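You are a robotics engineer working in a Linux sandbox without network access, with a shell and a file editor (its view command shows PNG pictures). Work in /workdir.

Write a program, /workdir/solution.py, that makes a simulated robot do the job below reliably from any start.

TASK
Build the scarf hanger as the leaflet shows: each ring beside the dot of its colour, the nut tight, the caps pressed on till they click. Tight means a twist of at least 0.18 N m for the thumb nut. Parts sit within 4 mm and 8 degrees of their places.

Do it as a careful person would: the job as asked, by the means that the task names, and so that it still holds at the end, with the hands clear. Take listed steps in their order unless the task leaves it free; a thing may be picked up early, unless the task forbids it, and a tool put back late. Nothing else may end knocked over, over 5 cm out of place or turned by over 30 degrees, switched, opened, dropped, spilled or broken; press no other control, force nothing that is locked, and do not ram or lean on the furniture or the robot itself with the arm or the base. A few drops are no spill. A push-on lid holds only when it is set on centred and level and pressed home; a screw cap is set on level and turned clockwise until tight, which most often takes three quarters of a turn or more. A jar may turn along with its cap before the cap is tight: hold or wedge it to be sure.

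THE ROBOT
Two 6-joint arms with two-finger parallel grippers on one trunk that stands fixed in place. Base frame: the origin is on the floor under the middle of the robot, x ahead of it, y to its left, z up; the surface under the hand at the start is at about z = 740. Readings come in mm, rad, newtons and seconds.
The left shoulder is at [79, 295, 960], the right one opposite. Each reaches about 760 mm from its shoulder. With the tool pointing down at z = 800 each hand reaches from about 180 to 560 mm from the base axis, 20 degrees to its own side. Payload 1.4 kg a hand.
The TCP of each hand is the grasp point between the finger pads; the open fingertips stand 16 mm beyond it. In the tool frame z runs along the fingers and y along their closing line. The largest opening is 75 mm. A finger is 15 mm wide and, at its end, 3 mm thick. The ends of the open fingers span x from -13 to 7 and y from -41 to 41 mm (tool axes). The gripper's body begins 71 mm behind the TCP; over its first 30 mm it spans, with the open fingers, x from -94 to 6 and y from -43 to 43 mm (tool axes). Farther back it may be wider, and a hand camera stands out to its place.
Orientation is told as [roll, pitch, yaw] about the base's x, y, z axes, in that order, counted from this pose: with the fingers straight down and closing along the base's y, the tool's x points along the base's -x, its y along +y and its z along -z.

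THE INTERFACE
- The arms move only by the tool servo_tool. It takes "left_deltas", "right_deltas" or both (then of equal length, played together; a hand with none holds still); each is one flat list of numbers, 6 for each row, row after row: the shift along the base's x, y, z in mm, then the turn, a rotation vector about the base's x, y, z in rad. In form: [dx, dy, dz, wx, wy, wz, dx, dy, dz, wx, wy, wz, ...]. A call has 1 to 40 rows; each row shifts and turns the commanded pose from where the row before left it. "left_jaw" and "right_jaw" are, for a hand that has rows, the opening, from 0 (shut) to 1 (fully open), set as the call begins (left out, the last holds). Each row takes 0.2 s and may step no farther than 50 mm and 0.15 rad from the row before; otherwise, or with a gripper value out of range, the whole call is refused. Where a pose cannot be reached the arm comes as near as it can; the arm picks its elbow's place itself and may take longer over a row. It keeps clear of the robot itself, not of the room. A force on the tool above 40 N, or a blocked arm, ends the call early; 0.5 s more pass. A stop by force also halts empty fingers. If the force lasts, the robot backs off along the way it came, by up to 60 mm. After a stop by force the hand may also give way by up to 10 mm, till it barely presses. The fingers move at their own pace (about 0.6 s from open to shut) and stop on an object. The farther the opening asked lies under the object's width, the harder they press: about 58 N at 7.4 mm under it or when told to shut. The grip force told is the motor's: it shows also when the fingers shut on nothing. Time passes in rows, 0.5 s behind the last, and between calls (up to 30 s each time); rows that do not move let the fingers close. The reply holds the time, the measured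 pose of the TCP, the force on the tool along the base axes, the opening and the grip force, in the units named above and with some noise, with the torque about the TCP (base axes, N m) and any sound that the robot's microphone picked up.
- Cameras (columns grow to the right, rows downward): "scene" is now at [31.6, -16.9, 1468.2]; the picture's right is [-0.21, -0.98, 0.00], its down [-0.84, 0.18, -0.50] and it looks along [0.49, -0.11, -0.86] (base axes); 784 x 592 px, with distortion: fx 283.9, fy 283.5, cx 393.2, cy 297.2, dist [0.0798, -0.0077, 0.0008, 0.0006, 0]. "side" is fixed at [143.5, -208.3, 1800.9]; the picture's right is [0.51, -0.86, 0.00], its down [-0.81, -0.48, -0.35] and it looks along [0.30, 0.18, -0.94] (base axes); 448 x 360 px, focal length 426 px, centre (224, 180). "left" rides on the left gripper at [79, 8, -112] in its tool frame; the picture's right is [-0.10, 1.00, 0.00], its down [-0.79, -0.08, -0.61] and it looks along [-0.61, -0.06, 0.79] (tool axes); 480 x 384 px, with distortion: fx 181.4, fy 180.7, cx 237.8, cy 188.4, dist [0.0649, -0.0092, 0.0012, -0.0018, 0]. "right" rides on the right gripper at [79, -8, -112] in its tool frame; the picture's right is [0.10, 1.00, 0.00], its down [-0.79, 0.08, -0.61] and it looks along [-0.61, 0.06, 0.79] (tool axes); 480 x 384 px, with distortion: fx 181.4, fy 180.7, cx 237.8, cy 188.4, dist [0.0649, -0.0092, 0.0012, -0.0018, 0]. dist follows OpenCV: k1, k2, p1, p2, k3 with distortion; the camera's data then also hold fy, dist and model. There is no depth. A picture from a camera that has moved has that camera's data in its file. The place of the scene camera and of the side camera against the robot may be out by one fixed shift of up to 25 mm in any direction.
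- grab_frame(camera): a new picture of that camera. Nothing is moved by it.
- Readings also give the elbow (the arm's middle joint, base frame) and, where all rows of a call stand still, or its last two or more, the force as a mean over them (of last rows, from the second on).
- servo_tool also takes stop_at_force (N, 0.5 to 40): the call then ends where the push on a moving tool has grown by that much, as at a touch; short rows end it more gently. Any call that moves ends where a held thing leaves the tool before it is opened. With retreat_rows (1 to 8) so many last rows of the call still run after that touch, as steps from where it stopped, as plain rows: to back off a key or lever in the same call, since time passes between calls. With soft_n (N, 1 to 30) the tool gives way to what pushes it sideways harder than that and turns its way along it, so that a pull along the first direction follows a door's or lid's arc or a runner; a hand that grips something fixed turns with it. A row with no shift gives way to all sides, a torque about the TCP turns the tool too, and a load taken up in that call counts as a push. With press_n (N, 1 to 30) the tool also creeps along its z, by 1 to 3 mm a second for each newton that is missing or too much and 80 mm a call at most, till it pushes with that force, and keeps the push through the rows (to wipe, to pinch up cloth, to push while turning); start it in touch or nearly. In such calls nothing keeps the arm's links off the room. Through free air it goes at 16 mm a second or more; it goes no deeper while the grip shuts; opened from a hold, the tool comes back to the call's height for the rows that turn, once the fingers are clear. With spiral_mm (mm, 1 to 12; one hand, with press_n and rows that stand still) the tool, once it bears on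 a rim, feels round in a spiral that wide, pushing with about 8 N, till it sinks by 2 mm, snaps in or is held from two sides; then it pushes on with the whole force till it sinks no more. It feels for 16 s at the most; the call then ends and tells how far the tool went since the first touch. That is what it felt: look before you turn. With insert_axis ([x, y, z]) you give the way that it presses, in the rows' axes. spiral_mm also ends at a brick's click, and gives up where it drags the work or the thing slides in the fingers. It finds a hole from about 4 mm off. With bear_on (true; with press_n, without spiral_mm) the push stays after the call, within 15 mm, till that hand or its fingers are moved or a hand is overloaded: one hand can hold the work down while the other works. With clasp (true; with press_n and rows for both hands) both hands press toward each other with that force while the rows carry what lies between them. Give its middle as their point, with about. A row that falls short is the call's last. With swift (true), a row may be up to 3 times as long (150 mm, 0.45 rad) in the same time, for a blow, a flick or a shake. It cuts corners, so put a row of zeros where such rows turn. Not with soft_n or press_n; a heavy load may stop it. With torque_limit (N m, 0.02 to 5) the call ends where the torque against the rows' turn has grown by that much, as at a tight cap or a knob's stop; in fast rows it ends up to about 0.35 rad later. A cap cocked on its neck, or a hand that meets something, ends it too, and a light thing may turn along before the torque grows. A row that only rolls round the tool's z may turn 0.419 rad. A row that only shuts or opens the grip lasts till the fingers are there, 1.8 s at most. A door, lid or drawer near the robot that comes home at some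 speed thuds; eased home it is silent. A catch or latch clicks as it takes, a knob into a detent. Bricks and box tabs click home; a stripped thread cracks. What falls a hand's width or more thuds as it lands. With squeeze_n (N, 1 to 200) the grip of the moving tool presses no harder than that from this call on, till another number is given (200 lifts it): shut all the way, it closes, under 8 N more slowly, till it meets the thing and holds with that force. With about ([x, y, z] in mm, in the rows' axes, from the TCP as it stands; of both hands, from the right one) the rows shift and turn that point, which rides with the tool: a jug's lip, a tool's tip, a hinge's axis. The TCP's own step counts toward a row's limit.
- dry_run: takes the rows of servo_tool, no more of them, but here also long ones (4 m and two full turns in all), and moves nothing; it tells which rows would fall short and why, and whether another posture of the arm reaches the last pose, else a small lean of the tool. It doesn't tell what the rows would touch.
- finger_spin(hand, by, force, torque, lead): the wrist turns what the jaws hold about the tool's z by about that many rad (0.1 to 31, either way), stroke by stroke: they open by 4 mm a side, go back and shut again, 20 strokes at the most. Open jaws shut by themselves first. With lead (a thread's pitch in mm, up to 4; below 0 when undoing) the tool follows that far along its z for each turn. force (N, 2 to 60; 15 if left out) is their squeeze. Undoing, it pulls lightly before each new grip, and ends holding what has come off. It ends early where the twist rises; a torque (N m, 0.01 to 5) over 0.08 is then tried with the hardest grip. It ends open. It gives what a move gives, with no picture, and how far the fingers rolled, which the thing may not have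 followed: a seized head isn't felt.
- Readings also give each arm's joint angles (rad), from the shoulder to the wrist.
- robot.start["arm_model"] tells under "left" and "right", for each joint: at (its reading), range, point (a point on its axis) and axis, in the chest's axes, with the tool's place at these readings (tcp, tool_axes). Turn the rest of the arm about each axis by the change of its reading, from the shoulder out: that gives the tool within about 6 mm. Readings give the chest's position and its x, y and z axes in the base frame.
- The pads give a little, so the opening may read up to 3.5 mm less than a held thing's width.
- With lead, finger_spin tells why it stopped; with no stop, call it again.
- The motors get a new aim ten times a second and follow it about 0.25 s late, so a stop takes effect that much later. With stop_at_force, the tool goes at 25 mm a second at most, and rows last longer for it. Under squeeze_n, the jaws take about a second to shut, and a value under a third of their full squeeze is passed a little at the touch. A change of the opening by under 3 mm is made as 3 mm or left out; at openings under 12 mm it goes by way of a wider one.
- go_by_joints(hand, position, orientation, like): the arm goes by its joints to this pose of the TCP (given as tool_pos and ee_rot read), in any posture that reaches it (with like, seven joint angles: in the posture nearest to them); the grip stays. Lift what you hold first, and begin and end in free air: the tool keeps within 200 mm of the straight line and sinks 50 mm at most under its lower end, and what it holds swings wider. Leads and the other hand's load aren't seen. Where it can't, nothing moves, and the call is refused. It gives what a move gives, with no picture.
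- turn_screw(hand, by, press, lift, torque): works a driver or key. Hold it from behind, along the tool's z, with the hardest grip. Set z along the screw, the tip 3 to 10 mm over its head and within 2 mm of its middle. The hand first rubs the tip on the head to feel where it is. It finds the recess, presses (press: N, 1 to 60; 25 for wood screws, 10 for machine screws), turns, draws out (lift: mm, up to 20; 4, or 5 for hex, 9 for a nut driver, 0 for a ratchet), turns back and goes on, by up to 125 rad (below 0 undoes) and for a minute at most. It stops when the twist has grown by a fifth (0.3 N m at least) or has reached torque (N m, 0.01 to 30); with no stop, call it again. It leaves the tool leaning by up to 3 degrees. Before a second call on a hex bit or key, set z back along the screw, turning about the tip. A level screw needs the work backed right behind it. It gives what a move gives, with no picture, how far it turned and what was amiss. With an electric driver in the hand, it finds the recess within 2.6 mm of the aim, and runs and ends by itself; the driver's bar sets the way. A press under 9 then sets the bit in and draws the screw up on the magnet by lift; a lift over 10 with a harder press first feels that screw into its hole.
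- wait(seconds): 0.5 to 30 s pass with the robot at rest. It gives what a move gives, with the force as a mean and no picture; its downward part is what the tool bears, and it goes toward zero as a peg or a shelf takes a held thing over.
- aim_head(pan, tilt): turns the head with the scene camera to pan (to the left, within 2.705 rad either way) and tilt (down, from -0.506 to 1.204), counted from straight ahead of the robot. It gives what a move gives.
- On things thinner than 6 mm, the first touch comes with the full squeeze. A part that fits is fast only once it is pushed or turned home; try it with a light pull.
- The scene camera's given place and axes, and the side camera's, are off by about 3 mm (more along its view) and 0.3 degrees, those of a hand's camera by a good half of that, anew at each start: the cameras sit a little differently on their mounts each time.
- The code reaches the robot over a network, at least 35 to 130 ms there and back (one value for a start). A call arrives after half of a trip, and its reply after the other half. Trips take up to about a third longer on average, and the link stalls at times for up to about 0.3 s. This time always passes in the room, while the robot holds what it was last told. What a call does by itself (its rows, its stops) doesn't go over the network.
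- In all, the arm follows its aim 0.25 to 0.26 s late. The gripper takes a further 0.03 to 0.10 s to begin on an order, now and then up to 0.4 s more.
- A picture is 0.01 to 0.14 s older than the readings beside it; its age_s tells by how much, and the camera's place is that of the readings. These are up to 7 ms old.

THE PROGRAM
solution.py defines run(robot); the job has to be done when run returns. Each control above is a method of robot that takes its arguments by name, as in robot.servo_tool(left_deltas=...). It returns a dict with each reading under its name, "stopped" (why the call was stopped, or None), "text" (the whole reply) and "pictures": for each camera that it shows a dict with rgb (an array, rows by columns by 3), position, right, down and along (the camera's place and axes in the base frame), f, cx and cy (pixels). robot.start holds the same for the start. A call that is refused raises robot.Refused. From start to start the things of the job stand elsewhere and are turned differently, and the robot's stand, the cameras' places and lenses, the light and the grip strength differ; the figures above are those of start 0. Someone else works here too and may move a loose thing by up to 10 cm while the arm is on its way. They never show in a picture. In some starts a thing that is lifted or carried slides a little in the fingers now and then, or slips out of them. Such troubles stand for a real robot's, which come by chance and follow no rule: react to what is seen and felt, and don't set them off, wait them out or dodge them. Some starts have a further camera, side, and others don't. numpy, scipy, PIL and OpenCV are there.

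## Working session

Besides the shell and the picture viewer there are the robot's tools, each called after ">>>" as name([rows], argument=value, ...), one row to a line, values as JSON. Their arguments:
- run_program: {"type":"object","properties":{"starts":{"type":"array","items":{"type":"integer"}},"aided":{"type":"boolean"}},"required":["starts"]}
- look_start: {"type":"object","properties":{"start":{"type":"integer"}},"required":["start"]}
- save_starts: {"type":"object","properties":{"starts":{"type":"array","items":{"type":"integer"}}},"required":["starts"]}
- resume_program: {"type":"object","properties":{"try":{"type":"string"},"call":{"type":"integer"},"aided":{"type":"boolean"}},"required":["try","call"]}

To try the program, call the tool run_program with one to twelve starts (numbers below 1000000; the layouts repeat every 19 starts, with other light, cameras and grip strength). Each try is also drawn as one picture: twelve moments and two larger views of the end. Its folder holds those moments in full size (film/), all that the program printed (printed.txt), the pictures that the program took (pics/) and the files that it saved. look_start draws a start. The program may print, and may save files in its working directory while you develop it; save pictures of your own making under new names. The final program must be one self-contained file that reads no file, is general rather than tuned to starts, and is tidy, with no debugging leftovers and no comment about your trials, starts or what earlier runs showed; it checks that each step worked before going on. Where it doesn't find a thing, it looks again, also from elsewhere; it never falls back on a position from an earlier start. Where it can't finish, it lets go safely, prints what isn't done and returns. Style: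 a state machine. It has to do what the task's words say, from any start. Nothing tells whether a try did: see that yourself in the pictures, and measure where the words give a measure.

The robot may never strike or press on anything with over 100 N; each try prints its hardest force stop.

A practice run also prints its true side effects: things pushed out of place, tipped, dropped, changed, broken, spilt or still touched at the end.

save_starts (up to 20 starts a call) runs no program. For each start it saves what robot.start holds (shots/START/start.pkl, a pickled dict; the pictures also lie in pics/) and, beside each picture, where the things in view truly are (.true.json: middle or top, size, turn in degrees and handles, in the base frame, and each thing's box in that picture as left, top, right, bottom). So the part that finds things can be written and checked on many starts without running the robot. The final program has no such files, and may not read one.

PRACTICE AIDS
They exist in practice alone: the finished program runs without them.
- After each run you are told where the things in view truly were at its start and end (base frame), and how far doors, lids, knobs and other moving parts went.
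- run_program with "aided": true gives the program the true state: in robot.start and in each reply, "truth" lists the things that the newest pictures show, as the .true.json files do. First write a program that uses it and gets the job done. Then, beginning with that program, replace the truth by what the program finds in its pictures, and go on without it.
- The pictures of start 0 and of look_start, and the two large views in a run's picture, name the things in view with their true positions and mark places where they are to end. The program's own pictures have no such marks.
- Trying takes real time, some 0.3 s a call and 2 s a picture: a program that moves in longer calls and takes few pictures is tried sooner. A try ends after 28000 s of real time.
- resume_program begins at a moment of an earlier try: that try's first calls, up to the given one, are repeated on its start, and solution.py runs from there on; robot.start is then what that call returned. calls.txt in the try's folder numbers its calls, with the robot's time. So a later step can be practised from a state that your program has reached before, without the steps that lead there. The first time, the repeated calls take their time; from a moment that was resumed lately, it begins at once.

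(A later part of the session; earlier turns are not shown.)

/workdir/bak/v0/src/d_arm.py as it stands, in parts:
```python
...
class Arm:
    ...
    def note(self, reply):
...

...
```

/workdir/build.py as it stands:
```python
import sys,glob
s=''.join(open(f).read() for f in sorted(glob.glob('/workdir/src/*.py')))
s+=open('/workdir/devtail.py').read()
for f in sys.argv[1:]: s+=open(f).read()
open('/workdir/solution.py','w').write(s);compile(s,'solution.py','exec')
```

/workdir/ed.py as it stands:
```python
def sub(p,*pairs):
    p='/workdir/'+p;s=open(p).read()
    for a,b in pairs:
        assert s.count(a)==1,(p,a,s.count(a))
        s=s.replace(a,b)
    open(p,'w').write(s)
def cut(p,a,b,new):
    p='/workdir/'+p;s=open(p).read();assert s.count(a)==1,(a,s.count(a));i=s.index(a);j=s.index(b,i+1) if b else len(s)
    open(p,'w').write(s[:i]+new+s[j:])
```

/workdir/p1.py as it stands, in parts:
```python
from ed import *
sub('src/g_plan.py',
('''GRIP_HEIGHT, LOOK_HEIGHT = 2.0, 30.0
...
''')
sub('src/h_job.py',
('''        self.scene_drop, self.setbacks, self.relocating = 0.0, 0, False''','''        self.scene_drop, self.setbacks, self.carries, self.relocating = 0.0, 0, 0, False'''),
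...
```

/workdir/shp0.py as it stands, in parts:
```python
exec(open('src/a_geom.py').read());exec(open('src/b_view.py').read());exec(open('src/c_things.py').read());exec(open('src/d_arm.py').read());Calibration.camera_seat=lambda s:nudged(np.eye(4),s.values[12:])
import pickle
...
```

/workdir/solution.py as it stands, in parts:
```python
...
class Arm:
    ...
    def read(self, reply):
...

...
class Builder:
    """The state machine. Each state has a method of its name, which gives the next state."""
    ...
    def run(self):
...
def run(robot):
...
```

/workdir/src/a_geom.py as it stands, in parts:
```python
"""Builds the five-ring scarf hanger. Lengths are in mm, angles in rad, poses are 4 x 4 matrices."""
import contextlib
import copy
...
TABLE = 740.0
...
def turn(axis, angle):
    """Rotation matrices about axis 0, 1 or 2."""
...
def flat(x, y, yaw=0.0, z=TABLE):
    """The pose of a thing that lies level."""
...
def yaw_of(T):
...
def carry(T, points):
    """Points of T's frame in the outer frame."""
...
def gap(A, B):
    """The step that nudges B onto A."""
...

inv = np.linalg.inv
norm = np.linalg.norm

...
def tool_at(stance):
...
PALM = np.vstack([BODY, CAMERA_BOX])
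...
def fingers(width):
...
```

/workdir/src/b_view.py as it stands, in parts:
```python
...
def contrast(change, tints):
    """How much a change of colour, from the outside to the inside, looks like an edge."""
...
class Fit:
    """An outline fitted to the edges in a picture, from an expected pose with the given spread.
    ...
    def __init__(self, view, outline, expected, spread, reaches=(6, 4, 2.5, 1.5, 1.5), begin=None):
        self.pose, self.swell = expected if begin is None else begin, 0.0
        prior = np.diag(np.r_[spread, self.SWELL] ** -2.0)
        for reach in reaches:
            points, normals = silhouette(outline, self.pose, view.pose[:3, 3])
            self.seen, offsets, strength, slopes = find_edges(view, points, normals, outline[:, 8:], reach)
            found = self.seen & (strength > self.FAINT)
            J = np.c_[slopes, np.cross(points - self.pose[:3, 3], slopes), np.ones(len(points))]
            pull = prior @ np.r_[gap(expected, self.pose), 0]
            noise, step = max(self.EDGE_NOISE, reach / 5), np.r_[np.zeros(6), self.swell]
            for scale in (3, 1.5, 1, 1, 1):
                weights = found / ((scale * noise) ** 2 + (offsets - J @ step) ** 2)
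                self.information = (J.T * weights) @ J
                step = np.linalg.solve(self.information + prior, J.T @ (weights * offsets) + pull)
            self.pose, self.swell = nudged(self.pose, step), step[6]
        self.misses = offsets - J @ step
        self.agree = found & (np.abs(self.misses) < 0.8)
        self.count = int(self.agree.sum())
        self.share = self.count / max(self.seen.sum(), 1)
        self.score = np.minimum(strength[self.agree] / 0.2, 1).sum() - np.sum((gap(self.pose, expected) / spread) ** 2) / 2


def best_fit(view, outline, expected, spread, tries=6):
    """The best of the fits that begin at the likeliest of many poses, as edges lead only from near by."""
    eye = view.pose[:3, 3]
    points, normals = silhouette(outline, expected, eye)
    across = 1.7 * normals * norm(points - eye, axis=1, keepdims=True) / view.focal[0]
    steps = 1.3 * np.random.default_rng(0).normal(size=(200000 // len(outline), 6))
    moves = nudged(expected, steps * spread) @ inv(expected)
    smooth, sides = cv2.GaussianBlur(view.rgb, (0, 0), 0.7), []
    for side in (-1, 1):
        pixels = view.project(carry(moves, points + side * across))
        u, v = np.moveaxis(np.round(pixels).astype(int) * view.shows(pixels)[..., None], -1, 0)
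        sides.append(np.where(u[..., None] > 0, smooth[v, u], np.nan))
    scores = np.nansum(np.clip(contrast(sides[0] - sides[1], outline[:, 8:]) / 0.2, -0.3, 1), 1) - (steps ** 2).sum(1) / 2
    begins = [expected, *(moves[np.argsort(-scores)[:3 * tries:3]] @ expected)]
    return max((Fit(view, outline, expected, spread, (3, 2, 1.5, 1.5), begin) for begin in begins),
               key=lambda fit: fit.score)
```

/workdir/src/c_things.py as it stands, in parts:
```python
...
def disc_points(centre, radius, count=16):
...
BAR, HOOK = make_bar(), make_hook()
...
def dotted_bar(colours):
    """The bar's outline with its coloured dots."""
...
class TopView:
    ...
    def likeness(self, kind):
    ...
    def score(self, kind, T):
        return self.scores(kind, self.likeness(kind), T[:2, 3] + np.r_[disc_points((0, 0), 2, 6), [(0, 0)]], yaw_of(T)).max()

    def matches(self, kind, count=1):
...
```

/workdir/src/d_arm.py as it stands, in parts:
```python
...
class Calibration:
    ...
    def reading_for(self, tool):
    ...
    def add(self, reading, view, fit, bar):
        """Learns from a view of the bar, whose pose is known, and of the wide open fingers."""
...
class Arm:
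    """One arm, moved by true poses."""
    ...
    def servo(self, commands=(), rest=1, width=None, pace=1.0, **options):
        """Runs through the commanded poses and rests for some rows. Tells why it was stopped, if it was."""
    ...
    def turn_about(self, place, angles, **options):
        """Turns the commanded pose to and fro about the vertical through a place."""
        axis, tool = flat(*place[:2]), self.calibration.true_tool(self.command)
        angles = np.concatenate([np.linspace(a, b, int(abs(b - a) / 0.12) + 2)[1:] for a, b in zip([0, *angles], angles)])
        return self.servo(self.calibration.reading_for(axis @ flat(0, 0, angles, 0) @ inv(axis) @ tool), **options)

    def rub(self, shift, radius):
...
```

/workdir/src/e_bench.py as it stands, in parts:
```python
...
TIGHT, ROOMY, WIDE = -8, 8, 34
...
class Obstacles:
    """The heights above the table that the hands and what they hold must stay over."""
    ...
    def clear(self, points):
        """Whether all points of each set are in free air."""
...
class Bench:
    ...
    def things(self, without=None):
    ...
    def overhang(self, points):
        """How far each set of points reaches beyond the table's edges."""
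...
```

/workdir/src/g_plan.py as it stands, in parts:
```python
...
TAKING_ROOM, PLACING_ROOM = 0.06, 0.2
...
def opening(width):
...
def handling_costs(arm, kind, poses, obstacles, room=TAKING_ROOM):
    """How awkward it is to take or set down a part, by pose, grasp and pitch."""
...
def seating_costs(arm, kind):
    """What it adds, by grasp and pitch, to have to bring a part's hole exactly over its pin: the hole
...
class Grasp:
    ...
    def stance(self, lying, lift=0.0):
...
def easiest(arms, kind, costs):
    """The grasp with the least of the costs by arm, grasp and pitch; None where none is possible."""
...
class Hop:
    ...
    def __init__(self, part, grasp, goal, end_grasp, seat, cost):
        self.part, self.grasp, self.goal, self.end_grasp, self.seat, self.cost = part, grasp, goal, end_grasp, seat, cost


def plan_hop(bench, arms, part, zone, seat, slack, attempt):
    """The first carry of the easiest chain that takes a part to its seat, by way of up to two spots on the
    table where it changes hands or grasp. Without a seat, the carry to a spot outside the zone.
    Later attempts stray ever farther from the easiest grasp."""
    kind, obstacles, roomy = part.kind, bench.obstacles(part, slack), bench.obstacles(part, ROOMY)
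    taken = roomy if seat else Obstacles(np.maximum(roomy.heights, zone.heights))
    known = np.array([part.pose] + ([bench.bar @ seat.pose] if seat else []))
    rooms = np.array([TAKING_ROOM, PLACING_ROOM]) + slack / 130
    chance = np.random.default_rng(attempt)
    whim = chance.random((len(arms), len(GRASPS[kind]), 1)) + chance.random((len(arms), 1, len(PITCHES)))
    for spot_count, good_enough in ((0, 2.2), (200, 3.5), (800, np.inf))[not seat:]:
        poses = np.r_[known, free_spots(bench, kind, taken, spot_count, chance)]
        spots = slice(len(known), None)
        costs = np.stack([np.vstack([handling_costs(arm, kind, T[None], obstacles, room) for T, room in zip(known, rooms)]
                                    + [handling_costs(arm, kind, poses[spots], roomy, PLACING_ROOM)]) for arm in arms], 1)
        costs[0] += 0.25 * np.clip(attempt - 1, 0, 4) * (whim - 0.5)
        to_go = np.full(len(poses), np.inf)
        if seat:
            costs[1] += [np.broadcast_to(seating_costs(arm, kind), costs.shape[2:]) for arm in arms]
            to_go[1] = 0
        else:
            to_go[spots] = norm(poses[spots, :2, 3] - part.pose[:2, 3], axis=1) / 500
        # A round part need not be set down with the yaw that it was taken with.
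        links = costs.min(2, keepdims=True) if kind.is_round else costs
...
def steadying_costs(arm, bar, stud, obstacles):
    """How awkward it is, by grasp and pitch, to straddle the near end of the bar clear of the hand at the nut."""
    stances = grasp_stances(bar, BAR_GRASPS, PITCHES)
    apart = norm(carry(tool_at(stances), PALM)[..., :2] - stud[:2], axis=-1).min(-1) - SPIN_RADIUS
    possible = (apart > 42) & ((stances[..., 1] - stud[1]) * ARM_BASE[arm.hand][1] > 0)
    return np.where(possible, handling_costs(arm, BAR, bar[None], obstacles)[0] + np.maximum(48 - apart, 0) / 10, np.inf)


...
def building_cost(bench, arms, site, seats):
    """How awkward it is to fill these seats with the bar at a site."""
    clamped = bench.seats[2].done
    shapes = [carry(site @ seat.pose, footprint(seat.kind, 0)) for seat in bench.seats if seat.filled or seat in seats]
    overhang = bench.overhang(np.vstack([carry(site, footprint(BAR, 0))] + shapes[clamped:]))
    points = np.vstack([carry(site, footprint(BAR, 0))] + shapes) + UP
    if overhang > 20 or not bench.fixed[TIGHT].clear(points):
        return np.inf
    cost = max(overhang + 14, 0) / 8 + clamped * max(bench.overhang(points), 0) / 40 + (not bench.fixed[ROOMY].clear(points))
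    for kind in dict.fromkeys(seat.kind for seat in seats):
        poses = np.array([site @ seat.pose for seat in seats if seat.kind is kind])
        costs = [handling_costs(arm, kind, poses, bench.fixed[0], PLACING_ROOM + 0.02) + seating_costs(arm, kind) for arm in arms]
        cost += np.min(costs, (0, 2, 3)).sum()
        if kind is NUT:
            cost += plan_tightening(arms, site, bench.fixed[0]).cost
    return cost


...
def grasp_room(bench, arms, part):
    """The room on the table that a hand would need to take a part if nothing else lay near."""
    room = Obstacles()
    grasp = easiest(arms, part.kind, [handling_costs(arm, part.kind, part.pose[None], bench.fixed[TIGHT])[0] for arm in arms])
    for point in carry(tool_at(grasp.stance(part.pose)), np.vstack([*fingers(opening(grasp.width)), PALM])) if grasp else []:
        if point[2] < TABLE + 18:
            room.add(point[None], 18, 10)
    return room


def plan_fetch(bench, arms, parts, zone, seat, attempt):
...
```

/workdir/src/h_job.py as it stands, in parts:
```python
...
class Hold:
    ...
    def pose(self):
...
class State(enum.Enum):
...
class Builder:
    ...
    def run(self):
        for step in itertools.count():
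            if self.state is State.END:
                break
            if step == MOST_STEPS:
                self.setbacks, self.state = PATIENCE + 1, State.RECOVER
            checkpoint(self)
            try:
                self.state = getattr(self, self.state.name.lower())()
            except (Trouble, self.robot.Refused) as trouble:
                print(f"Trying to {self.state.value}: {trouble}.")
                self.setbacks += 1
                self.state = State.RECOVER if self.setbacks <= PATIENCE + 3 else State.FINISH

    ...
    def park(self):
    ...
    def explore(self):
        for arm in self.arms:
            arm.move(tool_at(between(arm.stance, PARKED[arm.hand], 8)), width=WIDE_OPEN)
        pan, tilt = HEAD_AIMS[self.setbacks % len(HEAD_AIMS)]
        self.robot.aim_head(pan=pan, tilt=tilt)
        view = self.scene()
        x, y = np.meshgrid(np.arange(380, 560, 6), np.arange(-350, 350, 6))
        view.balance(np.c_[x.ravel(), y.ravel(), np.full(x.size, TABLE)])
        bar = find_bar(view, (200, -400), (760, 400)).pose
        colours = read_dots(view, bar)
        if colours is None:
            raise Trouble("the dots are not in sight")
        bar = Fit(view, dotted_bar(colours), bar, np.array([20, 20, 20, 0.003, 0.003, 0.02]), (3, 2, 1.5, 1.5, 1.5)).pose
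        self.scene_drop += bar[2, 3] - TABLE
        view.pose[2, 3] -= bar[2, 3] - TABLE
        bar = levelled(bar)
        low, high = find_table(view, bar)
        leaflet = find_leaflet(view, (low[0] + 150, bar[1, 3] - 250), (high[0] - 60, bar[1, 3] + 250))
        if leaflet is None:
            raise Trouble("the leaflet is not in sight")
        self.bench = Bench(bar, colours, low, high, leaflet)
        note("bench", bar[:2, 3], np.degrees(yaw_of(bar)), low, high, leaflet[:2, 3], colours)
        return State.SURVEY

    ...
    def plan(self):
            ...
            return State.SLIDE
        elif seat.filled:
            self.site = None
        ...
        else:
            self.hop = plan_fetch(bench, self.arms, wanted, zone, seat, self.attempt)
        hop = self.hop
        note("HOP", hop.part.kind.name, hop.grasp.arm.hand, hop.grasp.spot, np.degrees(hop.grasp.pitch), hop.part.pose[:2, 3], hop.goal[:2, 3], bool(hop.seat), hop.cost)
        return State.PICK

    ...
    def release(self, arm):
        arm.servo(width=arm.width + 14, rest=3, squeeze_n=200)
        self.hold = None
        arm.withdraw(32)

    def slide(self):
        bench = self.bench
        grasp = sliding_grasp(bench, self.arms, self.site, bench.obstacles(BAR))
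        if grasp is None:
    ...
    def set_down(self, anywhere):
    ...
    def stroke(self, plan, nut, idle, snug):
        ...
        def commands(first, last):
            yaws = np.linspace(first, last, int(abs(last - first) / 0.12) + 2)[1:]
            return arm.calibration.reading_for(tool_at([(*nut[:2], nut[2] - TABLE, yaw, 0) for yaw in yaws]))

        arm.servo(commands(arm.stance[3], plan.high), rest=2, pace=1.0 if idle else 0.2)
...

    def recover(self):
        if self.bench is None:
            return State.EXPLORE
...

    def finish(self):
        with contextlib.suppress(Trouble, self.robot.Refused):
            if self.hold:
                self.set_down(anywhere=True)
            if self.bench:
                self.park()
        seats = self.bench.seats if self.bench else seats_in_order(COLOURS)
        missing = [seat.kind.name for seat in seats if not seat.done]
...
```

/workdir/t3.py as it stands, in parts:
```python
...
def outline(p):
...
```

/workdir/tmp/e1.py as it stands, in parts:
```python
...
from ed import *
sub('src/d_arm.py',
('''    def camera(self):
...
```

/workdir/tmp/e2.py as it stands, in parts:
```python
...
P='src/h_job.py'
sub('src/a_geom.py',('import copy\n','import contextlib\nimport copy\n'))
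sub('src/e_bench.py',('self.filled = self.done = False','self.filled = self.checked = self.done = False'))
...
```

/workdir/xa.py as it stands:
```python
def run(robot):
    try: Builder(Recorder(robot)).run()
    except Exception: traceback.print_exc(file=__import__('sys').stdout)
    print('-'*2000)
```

```bash
cd /workdir && for d in runs/031_start*; do echo -n "${d: -2}: "; grep -E "^(twist|stroke|SEATED thumb)" $d/printed.txt | sed 's/\[ */[/g' | awk '/^twist/{split($0,a,"]");split(a[2],b," ");printf "%s ",b[1]} /^stroke/{split($0,a,"]");split(a[2],b," ");split(a[1],c," ");printf "|%s z%.0f| ",b[1],c[4]} /^SEATED/{split($0,a,"[");split(a[4],b," ");printf "S%.1f ",b[3]}'; echo; done
```

```text
76: S7.6 |0.05 z23| |0.03 z26| |0.06 z25| |0.04 z25| |0.04 z26| |0.01 z24| |0.07 z25| |0.06 z25| |0.06 z26| |0.04 z24| |0.03 z26| |0.03 z26| |0.06 z26| |0.04 z25| |0.04 z25| |0.05 z24| |0.03 z24| |0.04 z24| |0.05 z25| |0.03 z26| |-0.04 z25| 0.10 0.11 0.16 0.17 0.24 0.28 0.46 |0.50 z25| S2.5 
77: S8.7 |0.04 z24| |0.08 z27| |0.03 z26| |0.06 z25| |-0.02 z27| |0.06 z27| |0.05 z25| |0.04 z26| |0.05 z27| |-0.06 z26| 0.02 0.12 0.11 0.17 0.22 0.25 0.25 0.33 0.40 |0.45 z27| S2.5 
78: S7.7 |0.02 z23| |0.02 z25| |0.01 z25| |0.03 z25| |0.08 z25| |0.04 z26| |0.02 z26| |0.04 z25| |0.02 z25| |0.09 z25| 0.14 0.03 -0.01 0.04 0.13 0.15 0.18 0.23 0.22 0.27 0.37 |0.39 z25| S3.3 
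79: S8.9 |0.03 z24| |0.03 z27| |0.03 z26| |0.00 z26| |0.01 z26| |0.03 z25| |0.00 z25| |0.07 z27| |0.02 z26| |0.00 z25| |-0.02 z27| 0.05 0.12 0.15 0.08 0.03 -0.01 0.12 0.18 0.17 0.29 0.32 0.36 |0.39 z26| S3.1 
80: S6.8 |-0.01 z23| |0.01 z23| |0.03 z25| |-0.01 z24| |0.01 z24| |0.02 z25| |0.03 z23| |0.04 z24| |0.05 z24| |-0.02 z24| 0.07 0.13 0.16 0.20 0.21 0.27 0.31 0.36 0.38 |0.40 z26| S1.8 
81: S7.6 |0.04 z22| |0.05 z26| |0.04 z25| |0.02 z25| |0.02 z24| |-0.02 z26| |0.04 z24| |0.03 z25| |-0.02 z25| |-0.06 z25| 0.04 0.12 0.14 0.18 0.21 0.28 0.26 0.25 0.13 0.02 -0.02 0.10 0.26 0.27 |0.30 z25| 0.04 0.20 0.29 0.31 0.39 |0.42 z24| S1.6 
82: S6.0 |0.03 z25| |0.03 z28| |0.06 z25| |0.04 z26| |0.04 z26| |0.00 z24| |0.05 z26| |0.01 z24| |0.04 z26| |0.02 z28| |0.07 z26| |0.04 z26| |0.07 z25| |0.03 z24| |0.07 z27| |0.05 z26| |0.02 z28| |0.02 z25| |0.03 z25| |0.04 z25| |0.03 z26| |0.06 z28| |0.08 z26| |0.03 z25| 0.05 0.07 0.11 0.07 -0.03 -0.02 0.08 0.20 0.18 0.22 0.29 0.33 0.39 |0.43 z27| S0.8 
83: S6.8 |0.05 z23| |0.05 z26| |0.06 z26| |0.05 z26| |0.08 z26| |0.08 z26| |0.03 z26| |0.03 z26| |0.04 z26| |0.07 z26| |-0.03 z26| 0.06 0.12 0.23 0.26 0.26 0.36 0.33 0.45 |0.50 z29| S2.5 
84: S6.8 |0.06 z23| |0.08 z26| |0.02 z26| |0.04 z25| |-0.01 z25| |0.04 z27| |0.04 z27| |0.05 z25| |0.01 z27| |-0.01 z26| |0.05 z26| -0.09 0.14 0.13 0.14 0.18 0.24 0.26 0.30 0.34 0.39 |0.43 z29| S1.8 
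85: S7.2 |0.04 z23| |0.06 z26| |0.04 z26| |0.04 z26| |0.01 z24| |0.03 z25| |0.05 z26| |0.04 z25| |0.06 z24| |0.02 z25| |-0.06 z28| 0.01 -0.05 0.03 0.05 0.13 0.17 0.18 0.19 0.25 0.29 0.35 0.39 |0.43 z25| S1.0 
86: S6.9 |0.02 z23| |0.03 z24| |0.06 z25| |-0.01 z25| |0.04 z24| |0.04 z25| |0.02 z26| |0.06 z24| |0.05 z25| |0.05 z25| |0.00 z26| -0.06 0.06 0.07 0.07 0.16 0.19 0.21 0.25 0.30 0.36 |0.40 z25| S2.9 
87: S7.6 |0.03 z23| |0.03 z23| |0.03 z25| |0.08 z23| |0.04 z25| |0.01 z24| |0.02 z24| |0.04 z23| |0.07 z23| |0.08 z24| |-0.05 z27| 0.08 0.07 0.14 0.17 0.26 0.31 0.33 0.41 |0.44 z25| S2.4 
```

```bash
cd /workdir && cat > final.py <<'E'
import ast,glob,re,sys,collections
s=''.join(open(f).read() for f in sorted(glob.glob('/workdir/src/*.py')))
L=s.split('\n');drop=set()
for n in ast.walk(ast.parse(s)):
    if isinstance(n,ast.Expr) and isinstance(n.value,ast.Call) and getattr(n.value.func,'id','') in('note','checkpoint'):
        drop|=set(range(n.lineno-1,n.end_lineno))
s='\n'.join(l for i,l in enumerate(L) if i not in drop).rstrip('\n')+'\n\n\ndef run(robot):\n    Builder(robot).run()\n'
t=ast.parse(s);out=sys.argv[1] if len(sys.argv)>1 else '/workdir/solution.py';open(out,'w').write(s)
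for i,l in enumerate(s.split('\n')):
    if len(l)>120: print('long',i+1,l.strip()[:70])
words=collections.Counter(re.findall(r'\w+',s))
for n in ast.walk(t):
    nm=n.name if isinstance(n,(ast.FunctionDef,ast.ClassDef)) else n.id if isinstance(n,ast.Name) and isinstance(n.ctx,ast.Store) else n.attr if isinstance(n,ast.Attribute) and isinstance(n.ctx,ast.Store) else None
    if nm and words[nm]<2 and nm not in('run','__init__'): print('unused',nm)
loads={n.attr for n in ast.walk(t) if isinstance(n,ast.Attribute) and isinstance(n.ctx,ast.Load)}
print('attrs never read',{n.attr for n in ast.walk(t) if isinstance(n,ast.Attribute) and isinstance(n.ctx,ast.Store)}-loads)
for f in ast.walk(t):
    if isinstance(f,ast.FunctionDef):
        st={n.id for n in ast.walk(f) if isinstance(n,ast.Name) and isinstance(n.ctx,ast.Store)}|{a.arg for a in f.args.args}
        ld={n.id for n in ast.walk(f) if isinstance(n,ast.Name) and isinstance(n.ctx,ast.Load)}
        if st-ld-{'_','self'}: print('local',f.name,st-ld-{'_','self'})
print(len(s.split('\n')),'lines')
E
python3 final.py tmp/final.py
```

```text
long 355 self.score = np.minimum(strength[self.agree] / 0.2, 1).sum() - np.sum(
long 370 scores = np.nansum(np.clip(contrast(sides[0] - sides[1], outline[:, 8:
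long 542 return self.scores(kind, self.likeness(kind), T[:2, 3] + np.r_[disc_po
long 831 angles = np.concatenate([np.linspace(a, b, int(abs(b - a) / 0.12) + 2)
long 1267 self.part, self.grasp, self.goal, self.end_grasp, self.seat, self.cost
long 1283 costs = np.stack([np.vstack([handling_costs(arm, kind, T[None], obstac
long 1284 + [handling_costs(arm, kind, poses[spots], roomy, PLACING_ROOM)]) for 
long 1338 return np.where(possible, handling_costs(arm, BAR, bar[None], obstacle
long 1364 cost = max(overhang + 14, 0) / 8 + clamped * max(bench.overhang(points
long 1367 costs = [handling_costs(arm, kind, poses, bench.fixed[0], PLACING_ROOM
long 1404 grasp = easiest(arms, part.kind, [handling_costs(arm, part.kind, part.
long 1405 for point in carry(tool_at(grasp.stance(part.pose)), np.vstack([*finge
long 1584 bar = Fit(view, dotted_bar(colours), bar, np.array([20, 20, 20, 0.003,
unused explore
unused calibrate
unused pick
unused inspect
unused tighten
unused recover
unused finish
attrs never read set()
local plan {'hop'}
2009 lines
```

```bash
cd /workdir && python3 - <<'E'
from ed import *
sub('src/a_geom.py',('''"""Builds the five-ring scarf hanger. Lengths are in mm, angles in rad, poses are 4 x 4 matrices."""
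''','''"""Builds the five-ring scarf hanger in the leaflet's order: hook, clamp disc, thumb nut, rings, caps.

Things are found by their colours and placed by fitting their outlines to the edges in a picture. Each
arm first learns its true pose from views of the bar. A part that one hand cannot bring to its seat is
handed on by way of the table. The state machine is the class Builder at the end of this file.

Lengths are in mm, angles in rad, poses are 4 x 4 matrices.
"""
'''))
sub('src/b_view.py',('''        self.score = np.minimum(strength[self.agree] / 0.2, 1).sum() - np.sum((gap(self.pose, expected) / spread) ** 2) / 2
''','''        surprise = np.sum((gap(self.pose, expected) / spread) ** 2) / 2
        self.score = np.minimum(strength[self.agree] / 0.2, 1).sum() - surprise
'''),('''    scores = np.nansum(np.clip(contrast(sides[0] - sides[1], outline[:, 8:]) / 0.2, -0.3, 1), 1) - (steps ** 2).sum(1) / 2
''','''    edges = np.clip(contrast(sides[0] - sides[1], outline[:, 8:]) / 0.2, -0.3, 1)
    scores = np.nansum(edges, 1) - (steps ** 2).sum(1) / 2
'''))
sub('src/c_things.py',('''        return self.scores(kind, self.likeness(kind), T[:2, 3] + np.r_[disc_points((0, 0), 2, 6), [(0, 0)]], yaw_of(T)).max()
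''','''        near = T[:2, 3] + np.r_[disc_points((0, 0), 2, 6), [(0, 0)]]
        return self.scores(kind, self.likeness(kind), near, yaw_of(T)).max()
'''))
sub('src/d_arm.py',('''        angles = np.concatenate([np.linspace(a, b, int(abs(b - a) / 0.12) + 2)[1:] for a, b in zip([0, *angles], angles)])
        return self.servo(self.calibration.reading_for(axis @ flat(0, 0, angles, 0) @ inv(axis) @ tool), **options)
''','''        yaws = np.concatenate([sweep(first, last) for first, last in itertools.pairwise([0, *angles])])
        return self.servo(self.calibration.reading_for(axis @ flat(0, 0, yaws, 0) @ inv(axis) @ tool), **options)
'''))
sub('src/a_geom.py',('''inv = np.linalg.inv
''','''def sweep(first, last):
    """The angles after the first, up to the last, in steps that one row can turn."""
    return np.linspace(first, last, int(abs(last - first) / 0.12) + 2)[1:]


inv = np.linalg.inv
'''))
sub('src/g_plan.py',('''        self.part, self.grasp, self.goal, self.end_grasp, self.seat, self.cost = part, grasp, goal, end_grasp, seat, cost
''','''        self.part, self.grasp = part, grasp
        self.goal, self.end_grasp, self.seat, self.cost = goal, end_grasp, seat, cost
'''),('''    for spot_count, good_enough in ((0, 2.2)''','''
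    def costs_for(arm):
        at_known = [handling_costs(arm, kind, T[None], obstacles, room) for T, room in zip(known, rooms)]
        return np.vstack([*at_known, handling_costs(arm, kind, poses[spots], roomy, PLACING_ROOM)])

    for spot_count, good_enough in ((0, 2.2)'''),
('''        spots = slice(len(known), None)
        costs = np.stack([np.vstack([handling_costs(arm, kind, T[None], obstacles, room) for T, room in zip(known, rooms)]
                                    + [handling_costs(arm, kind, poses[spots], roomy, PLACING_ROOM)]) for arm in arms], 1)
''','''        costs = np.stack([costs_for(arm) for arm in arms], 1)
'''),('''    rooms = np.array([TAKING_ROOM, PLACING_ROOM]) + slack / 130
''','''    rooms, spots = np.array([TAKING_ROOM, PLACING_ROOM]) + slack / 130, slice(len(known), None)
'''),('''    return np.where(possible, handling_costs(arm, BAR, bar[None], obstacles)[0] + np.maximum(48 - apart, 0) / 10, np.inf)
''','''    costs = handling_costs(arm, BAR, bar[None], obstacles)[0] + np.maximum(48 - apart, 0) / 10
    return np.where(possible, costs, np.inf)
'''),('''    cost = max(overhang + 14, 0) / 8 + clamped * max(bench.overhang(points), 0) / 40 + (not bench.fixed[ROOMY].clear(points))
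''','''    cost = max(overhang + 14, 0) / 8 + clamped * max(bench.overhang(points), 0) / 40
    cost += not bench.fixed[ROOMY].clear(points)
'''),('''        costs = [handling_costs(arm, kind, poses, bench.fixed[0], PLACING_ROOM + 0.02) + seating_costs(arm, kind) for arm in arms]
''','''        costs = [handling_costs(arm, kind, poses, bench.fixed[0], PLACING_ROOM + 0.02) + seating_costs(arm, kind)
                 for arm in arms]
'''),('''    room = Obstacles()
    grasp = easiest(arms, part.kind, [handling_costs(arm, part.kind, part.pose[None], bench.fixed[TIGHT])[0] for arm in arms])
    for point in carry(tool_at(grasp.stance(part.pose)), np.vstack([*fingers(opening(grasp.width)), PALM])) if grasp else []:
        if point[2] < TABLE + 18:
            room.add(point[None], 18, 10)
    return room
''','''    room = Obstacles()
    costs = [handling_costs(arm, part.kind, part.pose[None], bench.fixed[TIGHT])[0] for arm in arms]
    if grasp := easiest(arms, part.kind, costs):
        hand = carry(tool_at(grasp.stance(part.pose)), np.vstack([*fingers(opening(grasp.width)), PALM]))
        for point in hand[hand[:, 2] < TABLE + 18]:
            room.add(point[None], 18, 10)
    return room
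'''))
sub('src/h_job.py',('''        bar = Fit(view, dotted_bar(colours), bar, np.array([20, 20, 20, 0.003, 0.003, 0.02]), (3, 2, 1.5, 1.5, 1.5)).pose
''','''        spread = np.array([20, 20, 20, 0.003, 0.003, 0.02])
        bar = Fit(view, dotted_bar(colours), bar, spread, (3, 2, 1.5, 1.5, 1.5)).pose
'''),('''        hop = self.hop
        note("HOP", hop.part.kind.name, hop.grasp.arm.hand, hop.grasp.spot, np.degrees(hop.grasp.pitch), hop.part.pose[:2, 3], hop.goal[:2, 3], bool(hop.seat), hop.cost)
''','''        note("HOP", (hop := self.hop).part.kind.name, hop.grasp.arm.hand, hop.grasp.spot, np.degrees(hop.grasp.pitch), hop.part.pose[:2, 3], hop.goal[:2, 3], bool(hop.seat), hop.cost)
'''),('''            yaws = np.linspace(first, last, int(abs(last - first) / 0.12) + 2)[1:]
            return arm.calibration.reading_for(tool_at([(*nut[:2], nut[2] - TABLE, yaw, 0) for yaw in yaws]))
''','''            stances = [(*nut[:2], nut[2] - TABLE, yaw, 0) for yaw in sweep(first, last)]
            return arm.calibration.reading_for(tool_at(stances))
'''),('''            except (Trouble, self.robot.Refused) as trouble:
                print(f"Trying to {self.state.value}: {trouble}.")
''','''            except Exception as trouble:  # A refused call or an unforeseen error needs a safe way out as well.
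                note("EXC", "" if isinstance(trouble, Trouble) else traceback.format_exc())
                print(f"Trying to {self.state.value}: {trouble}.")
'''),('''        with contextlib.suppress(Trouble, self.robot.Refused):
            if self.hold:
                self.set_down(anywhere=True)
            if self.bench:
                self.park()
''','''        with contextlib.suppress(Exception):
            if self.hold:
                self.set_down(anywhere=True)
        with contextlib.suppress(Exception):
            self.clear_hands()
            self.park()
'''),('''        self.hold = None
        for arm in self.arms:
            if arm.stance[2] < 28:
                self.release(arm)
        return State.SURVEY
''','''        self.clear_hands()
        return State.SURVEY
'''),('''    def recover(self):
''','''    def clear_hands(self):
        """Opens and lifts any hand that is down among the things."""
        self.hold = None
        for arm in self.arms:
            if arm.stance[2] < 28:
                self.release(arm)

    def recover(self):
'''))
E
grep -n "^class Trouble" -A3 src/a_geom.py; python3 final.py tmp/final.py
```

```text
28:class Trouble(Exception):
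29-    """A step went wrong in a way that another attempt may mend."""
30-
31-
unused explore
unused calibrate
unused pick
unused inspect
unused tighten
unused recover
unused finish
attrs never read set()
2037 lines
```

```bash
cd /workdir && python3 - <<'E'
from ed import *
sub('src/h_job.py',('''            self.clear_hands()
            self.park()
''','''            if self.bench:
                self.clear_hands()
                self.park()
'''))
E
cat > xb.py <<'E'
_ph=Arm.press_home;_skip=[1]
def _ph2(self):
    if _skip[0]:
        _skip[0]=0;print('SKIPPED PRESS');return False
    return _ph(self)
Arm.press_home=_ph2
E
python3 build.py xb.py xa.py && timeout 500 python3 t45.py runs/031_start80 2>&1 | grep -E "^==|END|Error|Traceback" ; (timeout 550 python3 t_sim.py 2 0 6 12 2>&1 | tail -8)
```

```text
== EXPLORE
== SURVEY
== PLAN
== CALIBRATE
END diverged at 9 grab_frame servo_tool
== PICK
== LAY
== MOUNT
END diverged at 38 grab_frame servo_tool
== TIGHTEN
== INSPECT
2/0 [-20,0,2]0 hl8R16 dl32R0 tl40R0(r 2.3 40) pR8 or24R0 gR0 bR0 pR0 cL0 cL0 cL0 cL16 cl0R16 | hops 18 worst 16 21s
2/6 cl0 [-90,-35,0]0 hl16r16R0 dl16R16 tl24R16(r 3.8 40) [50,35,3]0 pr40L0 pr0 or47R0 gR0 bR0 pR0 cL0 cL16 cl0r24R0 cl0r24R0 cl32r24R8 | hops 27 worst 16 91s
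2/12 [0,35,10]0 hl0R0 dl40R0 tl24R0(r 3.8 40) [-30,0,7]0 pr24R0 or47R0 gR0 br0R8 pr0L16 cR0 cl0R0 cl0R0 cl0R0 cL0 | hops 23 worst 16 48s
```

>>> run_program(starts=[88,89,90,91,92,93,94,95,98,99,101,105])

```text
start 88: the program ran to its end; ended at 1820 s after 922 calls; force stops 0; side effects: none; picture: runs/032_start88/film.png
truly, at the start (base frame, mm): hanger bar middle [482.0, -119.0, 755.0], turned 68.0 degrees; hanger ring middle [601.0, -517.0, 746.0], turned -74.0 degrees; hanger ring middle [679.0, -399.0, 746.0], turned -134.0 degrees; hanger ring middle [425.0, -388.0, 746.0], turned -58.0 degrees; hanger ring middle [485.0, -508.0, 746.0], turned 128.0 degrees; hanger ring middle [540.0, -391.0, 746.0], turned -70.0 degrees; hanger hook middle [545.0, 251.0, 746.0], turned 50.0 degrees; clamp disc middle [689.0, 201.0, 744.0], turned -164.0 degrees; thumb nut middle [583.0, 158.0, 746.0], turned -151.0 degrees; ring cap middle [424.0, 150.0, 747.0], turned 150.0 degrees; ring cap middle [476.0, 149.0, 747.0], turned -72.0 degrees; ring cap middle [447.0, 108.0, 747.0], turned 113.0 degrees; ring cap middle [519.0, 146.0, 747.0], turned -108.0 degrees; ring cap middle [395.0, 231.0, 747.0], turned -33.0 degrees; red tape gun middle [274.0, 484.0, 769.0], turned 10.0 degrees; brown carton right wall middle [240.0, 710.0, 744.0], turned to 2.0 degrees (shut 90.0, open 0.0)
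truly, at the end (base frame, mm): hanger bar middle [456.0, -119.0, 756.0], turned 84.0 degrees; hanger ring middle [495.0, -279.0, 746.0], turned 86.0 degrees; hanger ring middle [503.0, -202.0, 746.0], turned 84.0 degrees; hanger ring middle [512.0, -124.0, 746.0], turned 85.0 degrees; hanger ring middle [521.0, -48.0, 746.0], turned 85.0 degrees; hanger ring middle [529.0, 30.0, 746.0], turned 84.0 degrees; hanger hook middle [395.0, -112.0, 746.0], turned 84.0 degrees; clamp disc middle [438.0, -117.0, 756.0], turned -176.0 degrees; thumb nut middle [438.0, -117.0, 766.0], turned -156.0 degrees; ring cap middle [489.0, -44.0, 758.0], turned 150.0 degrees; ring cap middle [473.0, -199.0, 758.0], turned -71.0 degrees; ring cap middle [497.0, 33.0, 758.0], turned 113.0 degrees; ring cap middle [481.0, -122.0, 758.0], turned -104.0 degrees; ring cap middle [465.0, -277.0, 758.0], turned -31.0 degrees; red tape gun middle [274.0, 484.0, 769.0], turned 10.0 degrees; rolled undercap middle [260.0, -725.0, 775.0], turned -90.0 degrees
truly, parts that move: brown carton right wall turns from 90 (shut) to 0 (open) degrees: 2 at the start, 2 to 2 on the way, 2 at the end
.1  -0.01] [ 0.   0.9 -0. ]
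sight [-0.08  0.04  1.2 ] [ 0.52 -0.6   0.  ]
SUNK 0 6.90 [-0.08  0.04] 0.60 [0. 0.]
DEPTH 6.90 [-0.08  0.04] 0.60
  press 12.67 1.83 7.70
  press 12.30 4.88 12.30
  press 11.83 6.18 16.80
  press 11.47 6.97 21.40
  press 10.87 7.96 25.80
  TEXT 916 heard: snap
  press 9.98 9.00 29.90
== 919 SURVEY 1810s real 1323
survey n105/0.96 p[ 442.52 -118.92  739.21] r[-0.05 -0.13 84.01] sw-0.05 []
== 922 PLAN 1820s real 1328
== 922 FINISH 1820s real 1328
The hanger is built.
---------------------------------------------------------------------------------------------------------------------------------------------------------------------------------------------------------------------------------------------------------------------------------------------------------------------------------------------------------------------------------------------------------------------------------------------------------------------------------------------------------------------------------------------------------------------------------------------------------------------------------------------------------------------------------------------------------------------------------------------------------------------------------------------------------------------------------------------------------------------------------------------------------------------------------------------------------------------------------------------------------------------------------------------------------------------------------------------------------------------------------------------------------------------------------------------------------------------------------------------------------------------------------------------------------------------------------------------------------------------------------------------------------------------------------------------------------------------------------------------------------------------------------------------------------------------------------------------------------------------------------------------------------------------------------------------------------------------------------------------------------------------------------------------------------------------------------------------------------------------------------------------------------------------------------------------------------------------------------------------------------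-----------------------------------------------------------------------

start 89: the program ran to its end; ended at 1795 s after 907 calls; force stops 0; side effects: none; picture: runs/032_start89/film.png
truly, at the start (base frame, mm): hanger bar middle [452.0, -1.0, 755.0], turned -94.0 degrees; hanger ring middle [660.0, -362.0, 746.0], turned 95.0 degrees; hanger ring middle [676.0, -270.0, 746.0], turned -98.0 degrees; hanger ring middle [404.0, -306.0, 746.0], turned 3.0 degrees; hanger ring middle [476.0, -417.0, 746.0], turned 168.0 degrees; hanger ring middle [552.0, -280.0, 746.0], turned -29.0 degrees; hanger hook middle [494.0, 373.0, 746.0], turned -133.0 degrees; clamp disc middle [632.0, 249.0, 744.0], turned 172.0 degrees; thumb nut middle [537.0, 192.0, 746.0], turned -93.0 degrees; ring cap middle [372.0, 140.0, 747.0], turned 132.0 degrees; ring cap middle [482.0, 258.0, 747.0], turned 80.0 degrees; ring cap middle [386.0, 268.0, 747.0], turned 62.0 degrees; ring cap middle [531.0, 147.0, 747.0], turned -133.0 degrees; ring cap middle [407.0, 384.0, 747.0], turned 122.0 degrees; rolled undercap middle [260.0, -625.0, 775.0], turned -90.0 degrees; lip balm middle [340.0, -625.0, 772.0], turned -90.0 degrees
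truly, at the end (base frame, mm): hanger bar middle [481.0, -76.0, 756.0], turned -95.0 degrees; hanger ring middle [439.0, 86.0, 746.0], turned -97.0 degrees; hanger ring middle [431.0, 8.0, 746.0], turned -97.0 degrees; hanger ring middle [424.0, -70.0, 746.0], turned -97.0 degrees; hanger ring middle [417.0, -147.0, 746.0], turned -97.0 degrees; hanger ring middle [410.0, -225.0, 746.0], turned -97.0 degrees; hanger hook middle [541.0, -82.0, 746.0], turned -95.0 degrees; clamp disc middle [498.0, -78.0, 756.0], turned 177.0 degrees; thumb nut middle [499.0, -78.0, 766.0], turned -153.0 degrees; ring cap middle [456.0, -74.0, 758.0], turned 132.0 degrees; ring cap middle [441.0, -229.0, 758.0], turned 79.0 degrees; ring cap middle [463.0, 4.0, 758.0], turned 64.0 degrees; ring cap middle [470.0, 81.0, 758.0], turned -132.0 degrees; ring cap middle [449.0, -152.0, 758.0], turned 122.0 degrees; rolled undercap middle [260.0, -625.0, 775.0], turned -90.0 degrees; perfume roller middle [180.0, -625.0, 774.0], turned -90.0 degrees
] sw0.11 [0.03 0.02 0.  ] 15.50
slid [ 0.03 -0.11 -0.01] [ 0.    0.89 -0.  ]
sight [-0.36 -0.32  2.27] [ 0.88  0.14 -0.  ]
SUNK 0 5.83 [-0.36 -0.32] 0.50 [0. 0.]
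DEPTH 5.83 [-0.36 -0.32] 0.50
  press 13.96 3.09 6.40
  press 13.66 5.35 11.10
  press 13.55 7.34 16.00
  TEXT 902 heard: snap
  press 12.28 9.31 19.70
== 905 SURVEY 1788s real 1354
survey n131/0.89 p[481.63 -63.7  739.04] r[  0.16  -0.01 -95.26] sw-0.04 []
== 907 PLAN 1795s real 1358
== 907 FINISH 1795s real 1358
The hanger is built.
--------------------------------------------------------------------------------------------------------------------------------------------------------------------------------------------------------------------------------------------------------------------------------------------------------------------------------------------------------------------------------------------------------------------------------------------------------------------------------------------------------------------------------------------------------------------------------------------------------------------------------------------------------------------------------------------------------------------------------------------------------------------------------------------------------------------------------------------------------------------------------------------------------------------------------------------------------------------------------------------------------------------------------------------------------------------------------------------------------------------------------------------------------------------------------------------------------------------------------------------------------------------------------------------------------------------------------------------------------------------------------------------------------------------------------------------------------------------------------------------------------------------------------------------------------------------------------------------------------------------------------------------------------------------------------------------------------------------------------------------------------------------------------------------------------------------------------------------------------------------------------------------------------------------------------------------------------------------------------------------------------------------------------------------------------------------------------

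start 90: the program ran to its end; ended at 1468 s after 782 calls; force stops 0; side effects: none; picture: runs/032_start90/film.png
truly, at the start (base frame, mm): hanger bar middle [440.0, -3.0, 755.0], turned -90.0 degrees; hanger ring middle [484.0, -406.0, 746.0], turned 9.0 degrees; hanger ring middle [609.0, -337.0, 746.0], turned -119.0 degrees; hanger ring middle [396.0, -277.0, 746.0], turned 19.0 degrees; hanger ring middle [369.0, -402.0, 746.0], turned -150.0 degrees; hanger ring middle [497.0, -303.0, 746.0], turned -86.0 degrees; hanger hook middle [603.0, 378.0, 746.0], turned 63.0 degrees; clamp disc middle [455.0, 393.0, 744.0], turned -165.0 degrees; thumb nut middle [540.0, 289.0, 746.0], turned 11.0 degrees; ring cap middle [359.0, 172.0, 747.0], turned 24.0 degrees; ring cap middle [566.0, 238.0, 747.0], turned -81.0 degrees; ring cap middle [343.0, 338.0, 747.0], turned 68.0 degrees; ring cap middle [468.0, 260.0, 747.0], turned 81.0 degrees; ring cap middle [349.0, 425.0, 747.0], turned -90.0 degrees; red tape gun middle [224.0, 584.0, 769.0], turned 10.0 degrees; lip balm middle [290.0, -625.0, 772.0], turned -90.0 degrees
truly, at the end (base frame, mm): hanger bar middle [413.0, 2.0, 756.0], turned -90.0 degrees; hanger ring middle [355.0, 158.0, 746.0], turned -90.0 degrees; hanger ring middle [355.0, 81.0, 746.0], turned -90.0 degrees; hanger ring middle [355.0, 2.0, 746.0], turned -89.0 degrees; hanger ring middle [356.0, -75.0, 746.0], turned -92.0 degrees; hanger ring middle [356.0, -154.0, 746.0], turned -90.0 degrees; hanger hook middle [474.0, 3.0, 746.0], turned -89.0 degrees; clamp disc middle [431.0, 3.0, 756.0], turned 172.0 degrees; thumb nut middle [430.0, 3.0, 766.0], turned -22.0 degrees; ring cap middle [387.0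, 80.0, 758.0], turned 30.0 degrees; ring cap middle [388.0, -154.0, 758.0], turned -74.0 degrees; ring cap middle [387.0, 2.0, 758.0], turned 74.0 degrees; ring cap middle [387.0, -76.0, 758.0], turned 87.0 degrees; ring cap middle [387.0, 158.0, 758.0], turned -83.0 degrees; red tape gun middle [224.0, 584.0, 769.0], turned 10.0 degrees; rolled undercap middle [210.0, -625.0, 775.0], turned -90.0 degrees
0.11 [ 0.31 -0.12  0.  ] 15.40
slid [-0.25  0.16 -0.  ] [ 0.01  0.59 -0.01]
sight [-0.15  0.26  2.19] [ 0.31  0.27 -0.  ]
SUNK 0 5.91 [-0.15  0.26] 1.47 [0. 0.]
DEPTH 5.91 [-0.15  0.26] 1.47
  press 13.84 4.80 6.20
  press 13.44 6.98 10.80
  press 13.06 9.46 15.40
  TEXT 777 heard: snap
  press 11.69 12.70 19.00
== 780 SURVEY 1460s real 1140
survey n135/0.92 p[414.33   5.86 739.01] r[  0.19  -0.   -90.5 ] sw-0.03 []
== 782 PLAN 1467s real 1144
== 782 FINISH 1467s real 1144
The hanger is built.
---------------------------------------------------------------------------------------------------------------------------------------------------------------------------------------------------------------------------------------------------------------------------------------------------------------------------------------------------------------------------------------------------------------------------------------------------------------------------------------------------------------------------------------------------------------------------------------------------------------------------------------------------------------------------------------------------------------------------------------------------------------------------------------------------------------------------------------------------------------------------------------------------------------------------------------------------------------------------------------------------------------------------------------------------------------------------------------------------------------------------------------------------------------------------------------------------------------------------------------------------------------------------------------------------------------------------------------------------------------------------------------------------------------------------------------------------------------------------------------------------------------------------------------------------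-----------------------------------------------------------------------------------------------------------------------------------------------------------------------------------------------------------------------------------------------------------------------------------------------------------------------------------------------------------------------------------------------------------------------------------------------------------------------------------------------------------------------------

start 91: the program ran to its end; ended at 1757 s after 894 calls; force stops 0; side effects: none; picture: runs/032_start91/film.png
truly, at the start (base frame, mm): hanger bar middle [352.0, 31.0, 755.0], turned 92.0 degrees; hanger ring middle [470.0, -335.0, 746.0], turned -84.0 degrees; hanger ring middle [581.0, -372.0, 746.0], turned -43.0 degrees; hanger ring middle [355.0, -267.0, 746.0], turned -131.0 degrees; hanger ring middle [427.0, -429.0, 746.0], turned -65.0 degrees; hanger ring middle [490.0, -197.0, 746.0], turned 175.0 degrees; hanger hook middle [580.0, 346.0, 746.0], turned 19.0 degrees; clamp disc middle [672.0, 301.0, 744.0], turned 20.0 degrees; thumb nut middle [522.0, 202.0, 746.0], turned -70.0 degrees; ring cap middle [427.0, 205.0, 747.0], turned 121.0 degrees; ring cap middle [380.0, 282.0, 747.0], turned -56.0 degrees; ring cap middle [426.0, 254.0, 747.0], turned 137.0 degrees; ring cap middle [369.0, 339.0, 747.0], turned 28.0 degrees; ring cap middle [472.0, 311.0, 747.0], turned -179.0 degrees; lip balm middle [290.0, -625.0, 772.0], turned -90.0 degrees; rolled undercap middle [210.0, -625.0, 775.0], turned -90.0 degrees
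truly, at the end (base frame, mm): hanger bar middle [405.0, -13.0, 756.0], turned 90.0 degrees; hanger ring middle [462.0, -168.0, 746.0], turned 91.0 degrees; hanger ring middle [462.0, -90.0, 746.0], turned 90.0 degrees; hanger ring middle [461.0, -12.0, 746.0], turned 91.0 degrees; hanger ring middle [461.0, 66.0, 746.0], turned 90.0 degrees; hanger ring middle [461.0, 144.0, 746.0], turned 91.0 degrees; hanger hook middle [345.0, -14.0, 746.0], turned 92.0 degrees; clamp disc middle [388.0, -13.0, 756.0], turned -28.0 degrees; thumb nut middle [387.0, -13.0, 766.0], turned -101.0 degrees; ring cap middle [430.0, 65.0, 758.0], turned 115.0 degrees; ring cap middle [430.0, -13.0, 758.0], turned -61.0 degrees; ring cap middle [430.0, 143.0, 758.0], turned 132.0 degrees; ring cap middle [431.0, -169.0, 758.0], turned 22.0 degrees; ring cap middle [431.0, -91.0, 758.0], turned 176.0 degrees; red tape gun middle [224.0, 584.0, 769.0], turned 10.0 degrees; rolled undercap middle [210.0, -625.0, 775.0], turned -90.0 degrees
truly, parts that move: brown carton right wall turns from 90 (shut) to 0 (open) degrees: 2 at the start, 2 to 2 on the way, 2 at the end
  ] 15.60
slid [ 0.58 -0.03 -0.02] [-0.01  0.77  0.  ]
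sight [ 0.83 -0.66  3.93] [-0.25  0.42  0.  ]
SUNK 0 4.17 [ 0.83 -0.66] 1.42 [0. 0.]
DEPTH 4.17 [ 0.83 -0.66] 1.42
  press 13.28 3.36 4.90
  press 13.08 4.34 9.70
  press 12.77 6.88 14.40
  press 12.25 7.89 18.90
  TEXT 889 heard: snap
  press 11.12 10.96 22.80
== 892 SURVEY 1750s real 1310
survey n121/0.97 p[399.81 -12.05 739.72] r[-0.07 -0.09 90.41] sw-0.06 []
== 894 PLAN 1757s real 1314
== 894 FINISH 1757s real 1314
The hanger is built.
------------------------------------------------------------------------------------------------------------------------------------------------------------------------------------------------------------------------------------------------------------------------------------------------------------------------------------------------------------------------------------------------------------------------------------------------------------------------------------------------------------------------------------------------------------------------------------------------------------------------------------------------------------------------------------------------------------------------------------------------------------------------------------------------------------------------------------------------------------------------------------------------------------------------------------------------------------------------------------------------------------------------------------------------------------------------------------------------------------------------------------------------------------------------------------------------------------------------------------------------------------------------------------------------------------------------------------------------------------------------------------------------------------------------------------------------------------------------------------------------------------------------------------------------------------------------------------------------------------------------------------------------------------------------------------------------------------------------------------------------------------------------------------------------------------------------------------------------------------------------------------------------------------------------------------------------------------------------------------------------------------------------------------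--------------------------------------------

start 92: the program ran to its end; ended at 1437 s after 788 calls; force stops 0; side effects: none; picture: runs/032_start92/film.png
truly, at the start (base frame, mm): hanger bar middle [450.0, -55.0, 755.0], turned -90.0 degrees; hanger ring middle [563.0, -456.0, 746.0], turned 179.0 degrees; hanger ring middle [643.0, -336.0, 746.0], turned -84.0 degrees; hanger ring middle [362.0, -335.0, 746.0], turned 161.0 degrees; hanger ring middle [423.0, -451.0, 746.0], turned 138.0 degrees; hanger ring middle [478.0, -339.0, 746.0], turned -114.0 degrees; hanger hook middle [577.0, 336.0, 746.0], turned -122.0 degrees; clamp disc middle [530.0, 69.0, 744.0], turned -137.0 degrees; thumb nut middle [542.0, 236.0, 746.0], turned 171.0 degrees; ring cap middle [415.0, 217.0, 747.0], turned 134.0 degrees; ring cap middle [420.0, 257.0, 747.0], turned -3.0 degrees; ring cap middle [334.0, 186.0, 747.0], turned 128.0 degrees; ring cap middle [481.0, 221.0, 747.0], turned 120.0 degrees; ring cap middle [405.0, 335.0, 747.0], turned -7.0 degrees; lip balm middle [290.0, -675.0, 772.0], turned -90.0 degrees; rolled undercap middle [210.0, -675.0, 775.0], turned -90.0 degrees
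truly, at the end (base frame, mm): hanger bar middle [420.0, -50.0, 756.0], turned -95.0 degrees; hanger ring middle [376.0, 111.0, 746.0], turned -96.0 degrees; hanger ring middle [369.0, 34.0, 746.0], turned -96.0 degrees; hanger ring middle [363.0, -44.0, 746.0], turned -95.0 degrees; hanger ring middle [357.0, -122.0, 746.0], turned -95.0 degrees; hanger ring middle [350.0, -200.0, 746.0], turned -95.0 degrees; hanger hook middle [480.0, -55.0, 746.0], turned -94.0 degrees; clamp disc middle [437.0, -51.0, 756.0], turned 176.0 degrees; thumb nut middle [437.0, -51.0, 766.0], turned 147.0 degrees; ring cap middle [388.0, -125.0, 758.0], turned 137.0 degrees; ring cap middle [395.0, -48.0, 758.0], turned 1.0 degrees; ring cap middle [407.0, 108.0, 758.0], turned 132.0 degrees; ring cap middle [382.0, -203.0, 758.0], turned 124.0 degrees; ring cap middle [401.0, 30.0, 758.0], turned -6.0 degrees; red tape gun middle [224.0, 534.0, 769.0], turned 10.0 degrees; rolled undercap middle [210.0, -675.0, 775.0], turned -90.0 degrees
truly, parts that move: brown carton right wall turns from 90 (shut) to 0 (open) degrees: 2 at the start, 2 to 2 on the way, 2 at the end
 sw0.06 [0.2  0.05 0.  ] 15.40
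slid [ 0.34  0.08 -0.01] [ 0.    0.56 -0.  ]
sight [-0.08 -0.09  1.49] [-0.18  0.43  0.  ]
SUNK 0 6.61 [-0.08 -0.09] 1.88 [0. 0.]
DEPTH 6.61 [-0.08 -0.09] 1.88
  press 17.90 3.63 6.20
  press 17.30 6.56 10.60
  press 17.00 9.13 15.30
  TEXT 783 heard: snap
  press 16.16 11.81 19.50
== 786 SURVEY 1431s real 1136
survey n129/0.91 p[428.18 -56.32 739.26] r[  0.07  -0.09 -94.4 ] sw-0.03 []
== 788 PLAN 1437s real 1139
== 788 FINISH 1437s real 1139
The hanger is built.
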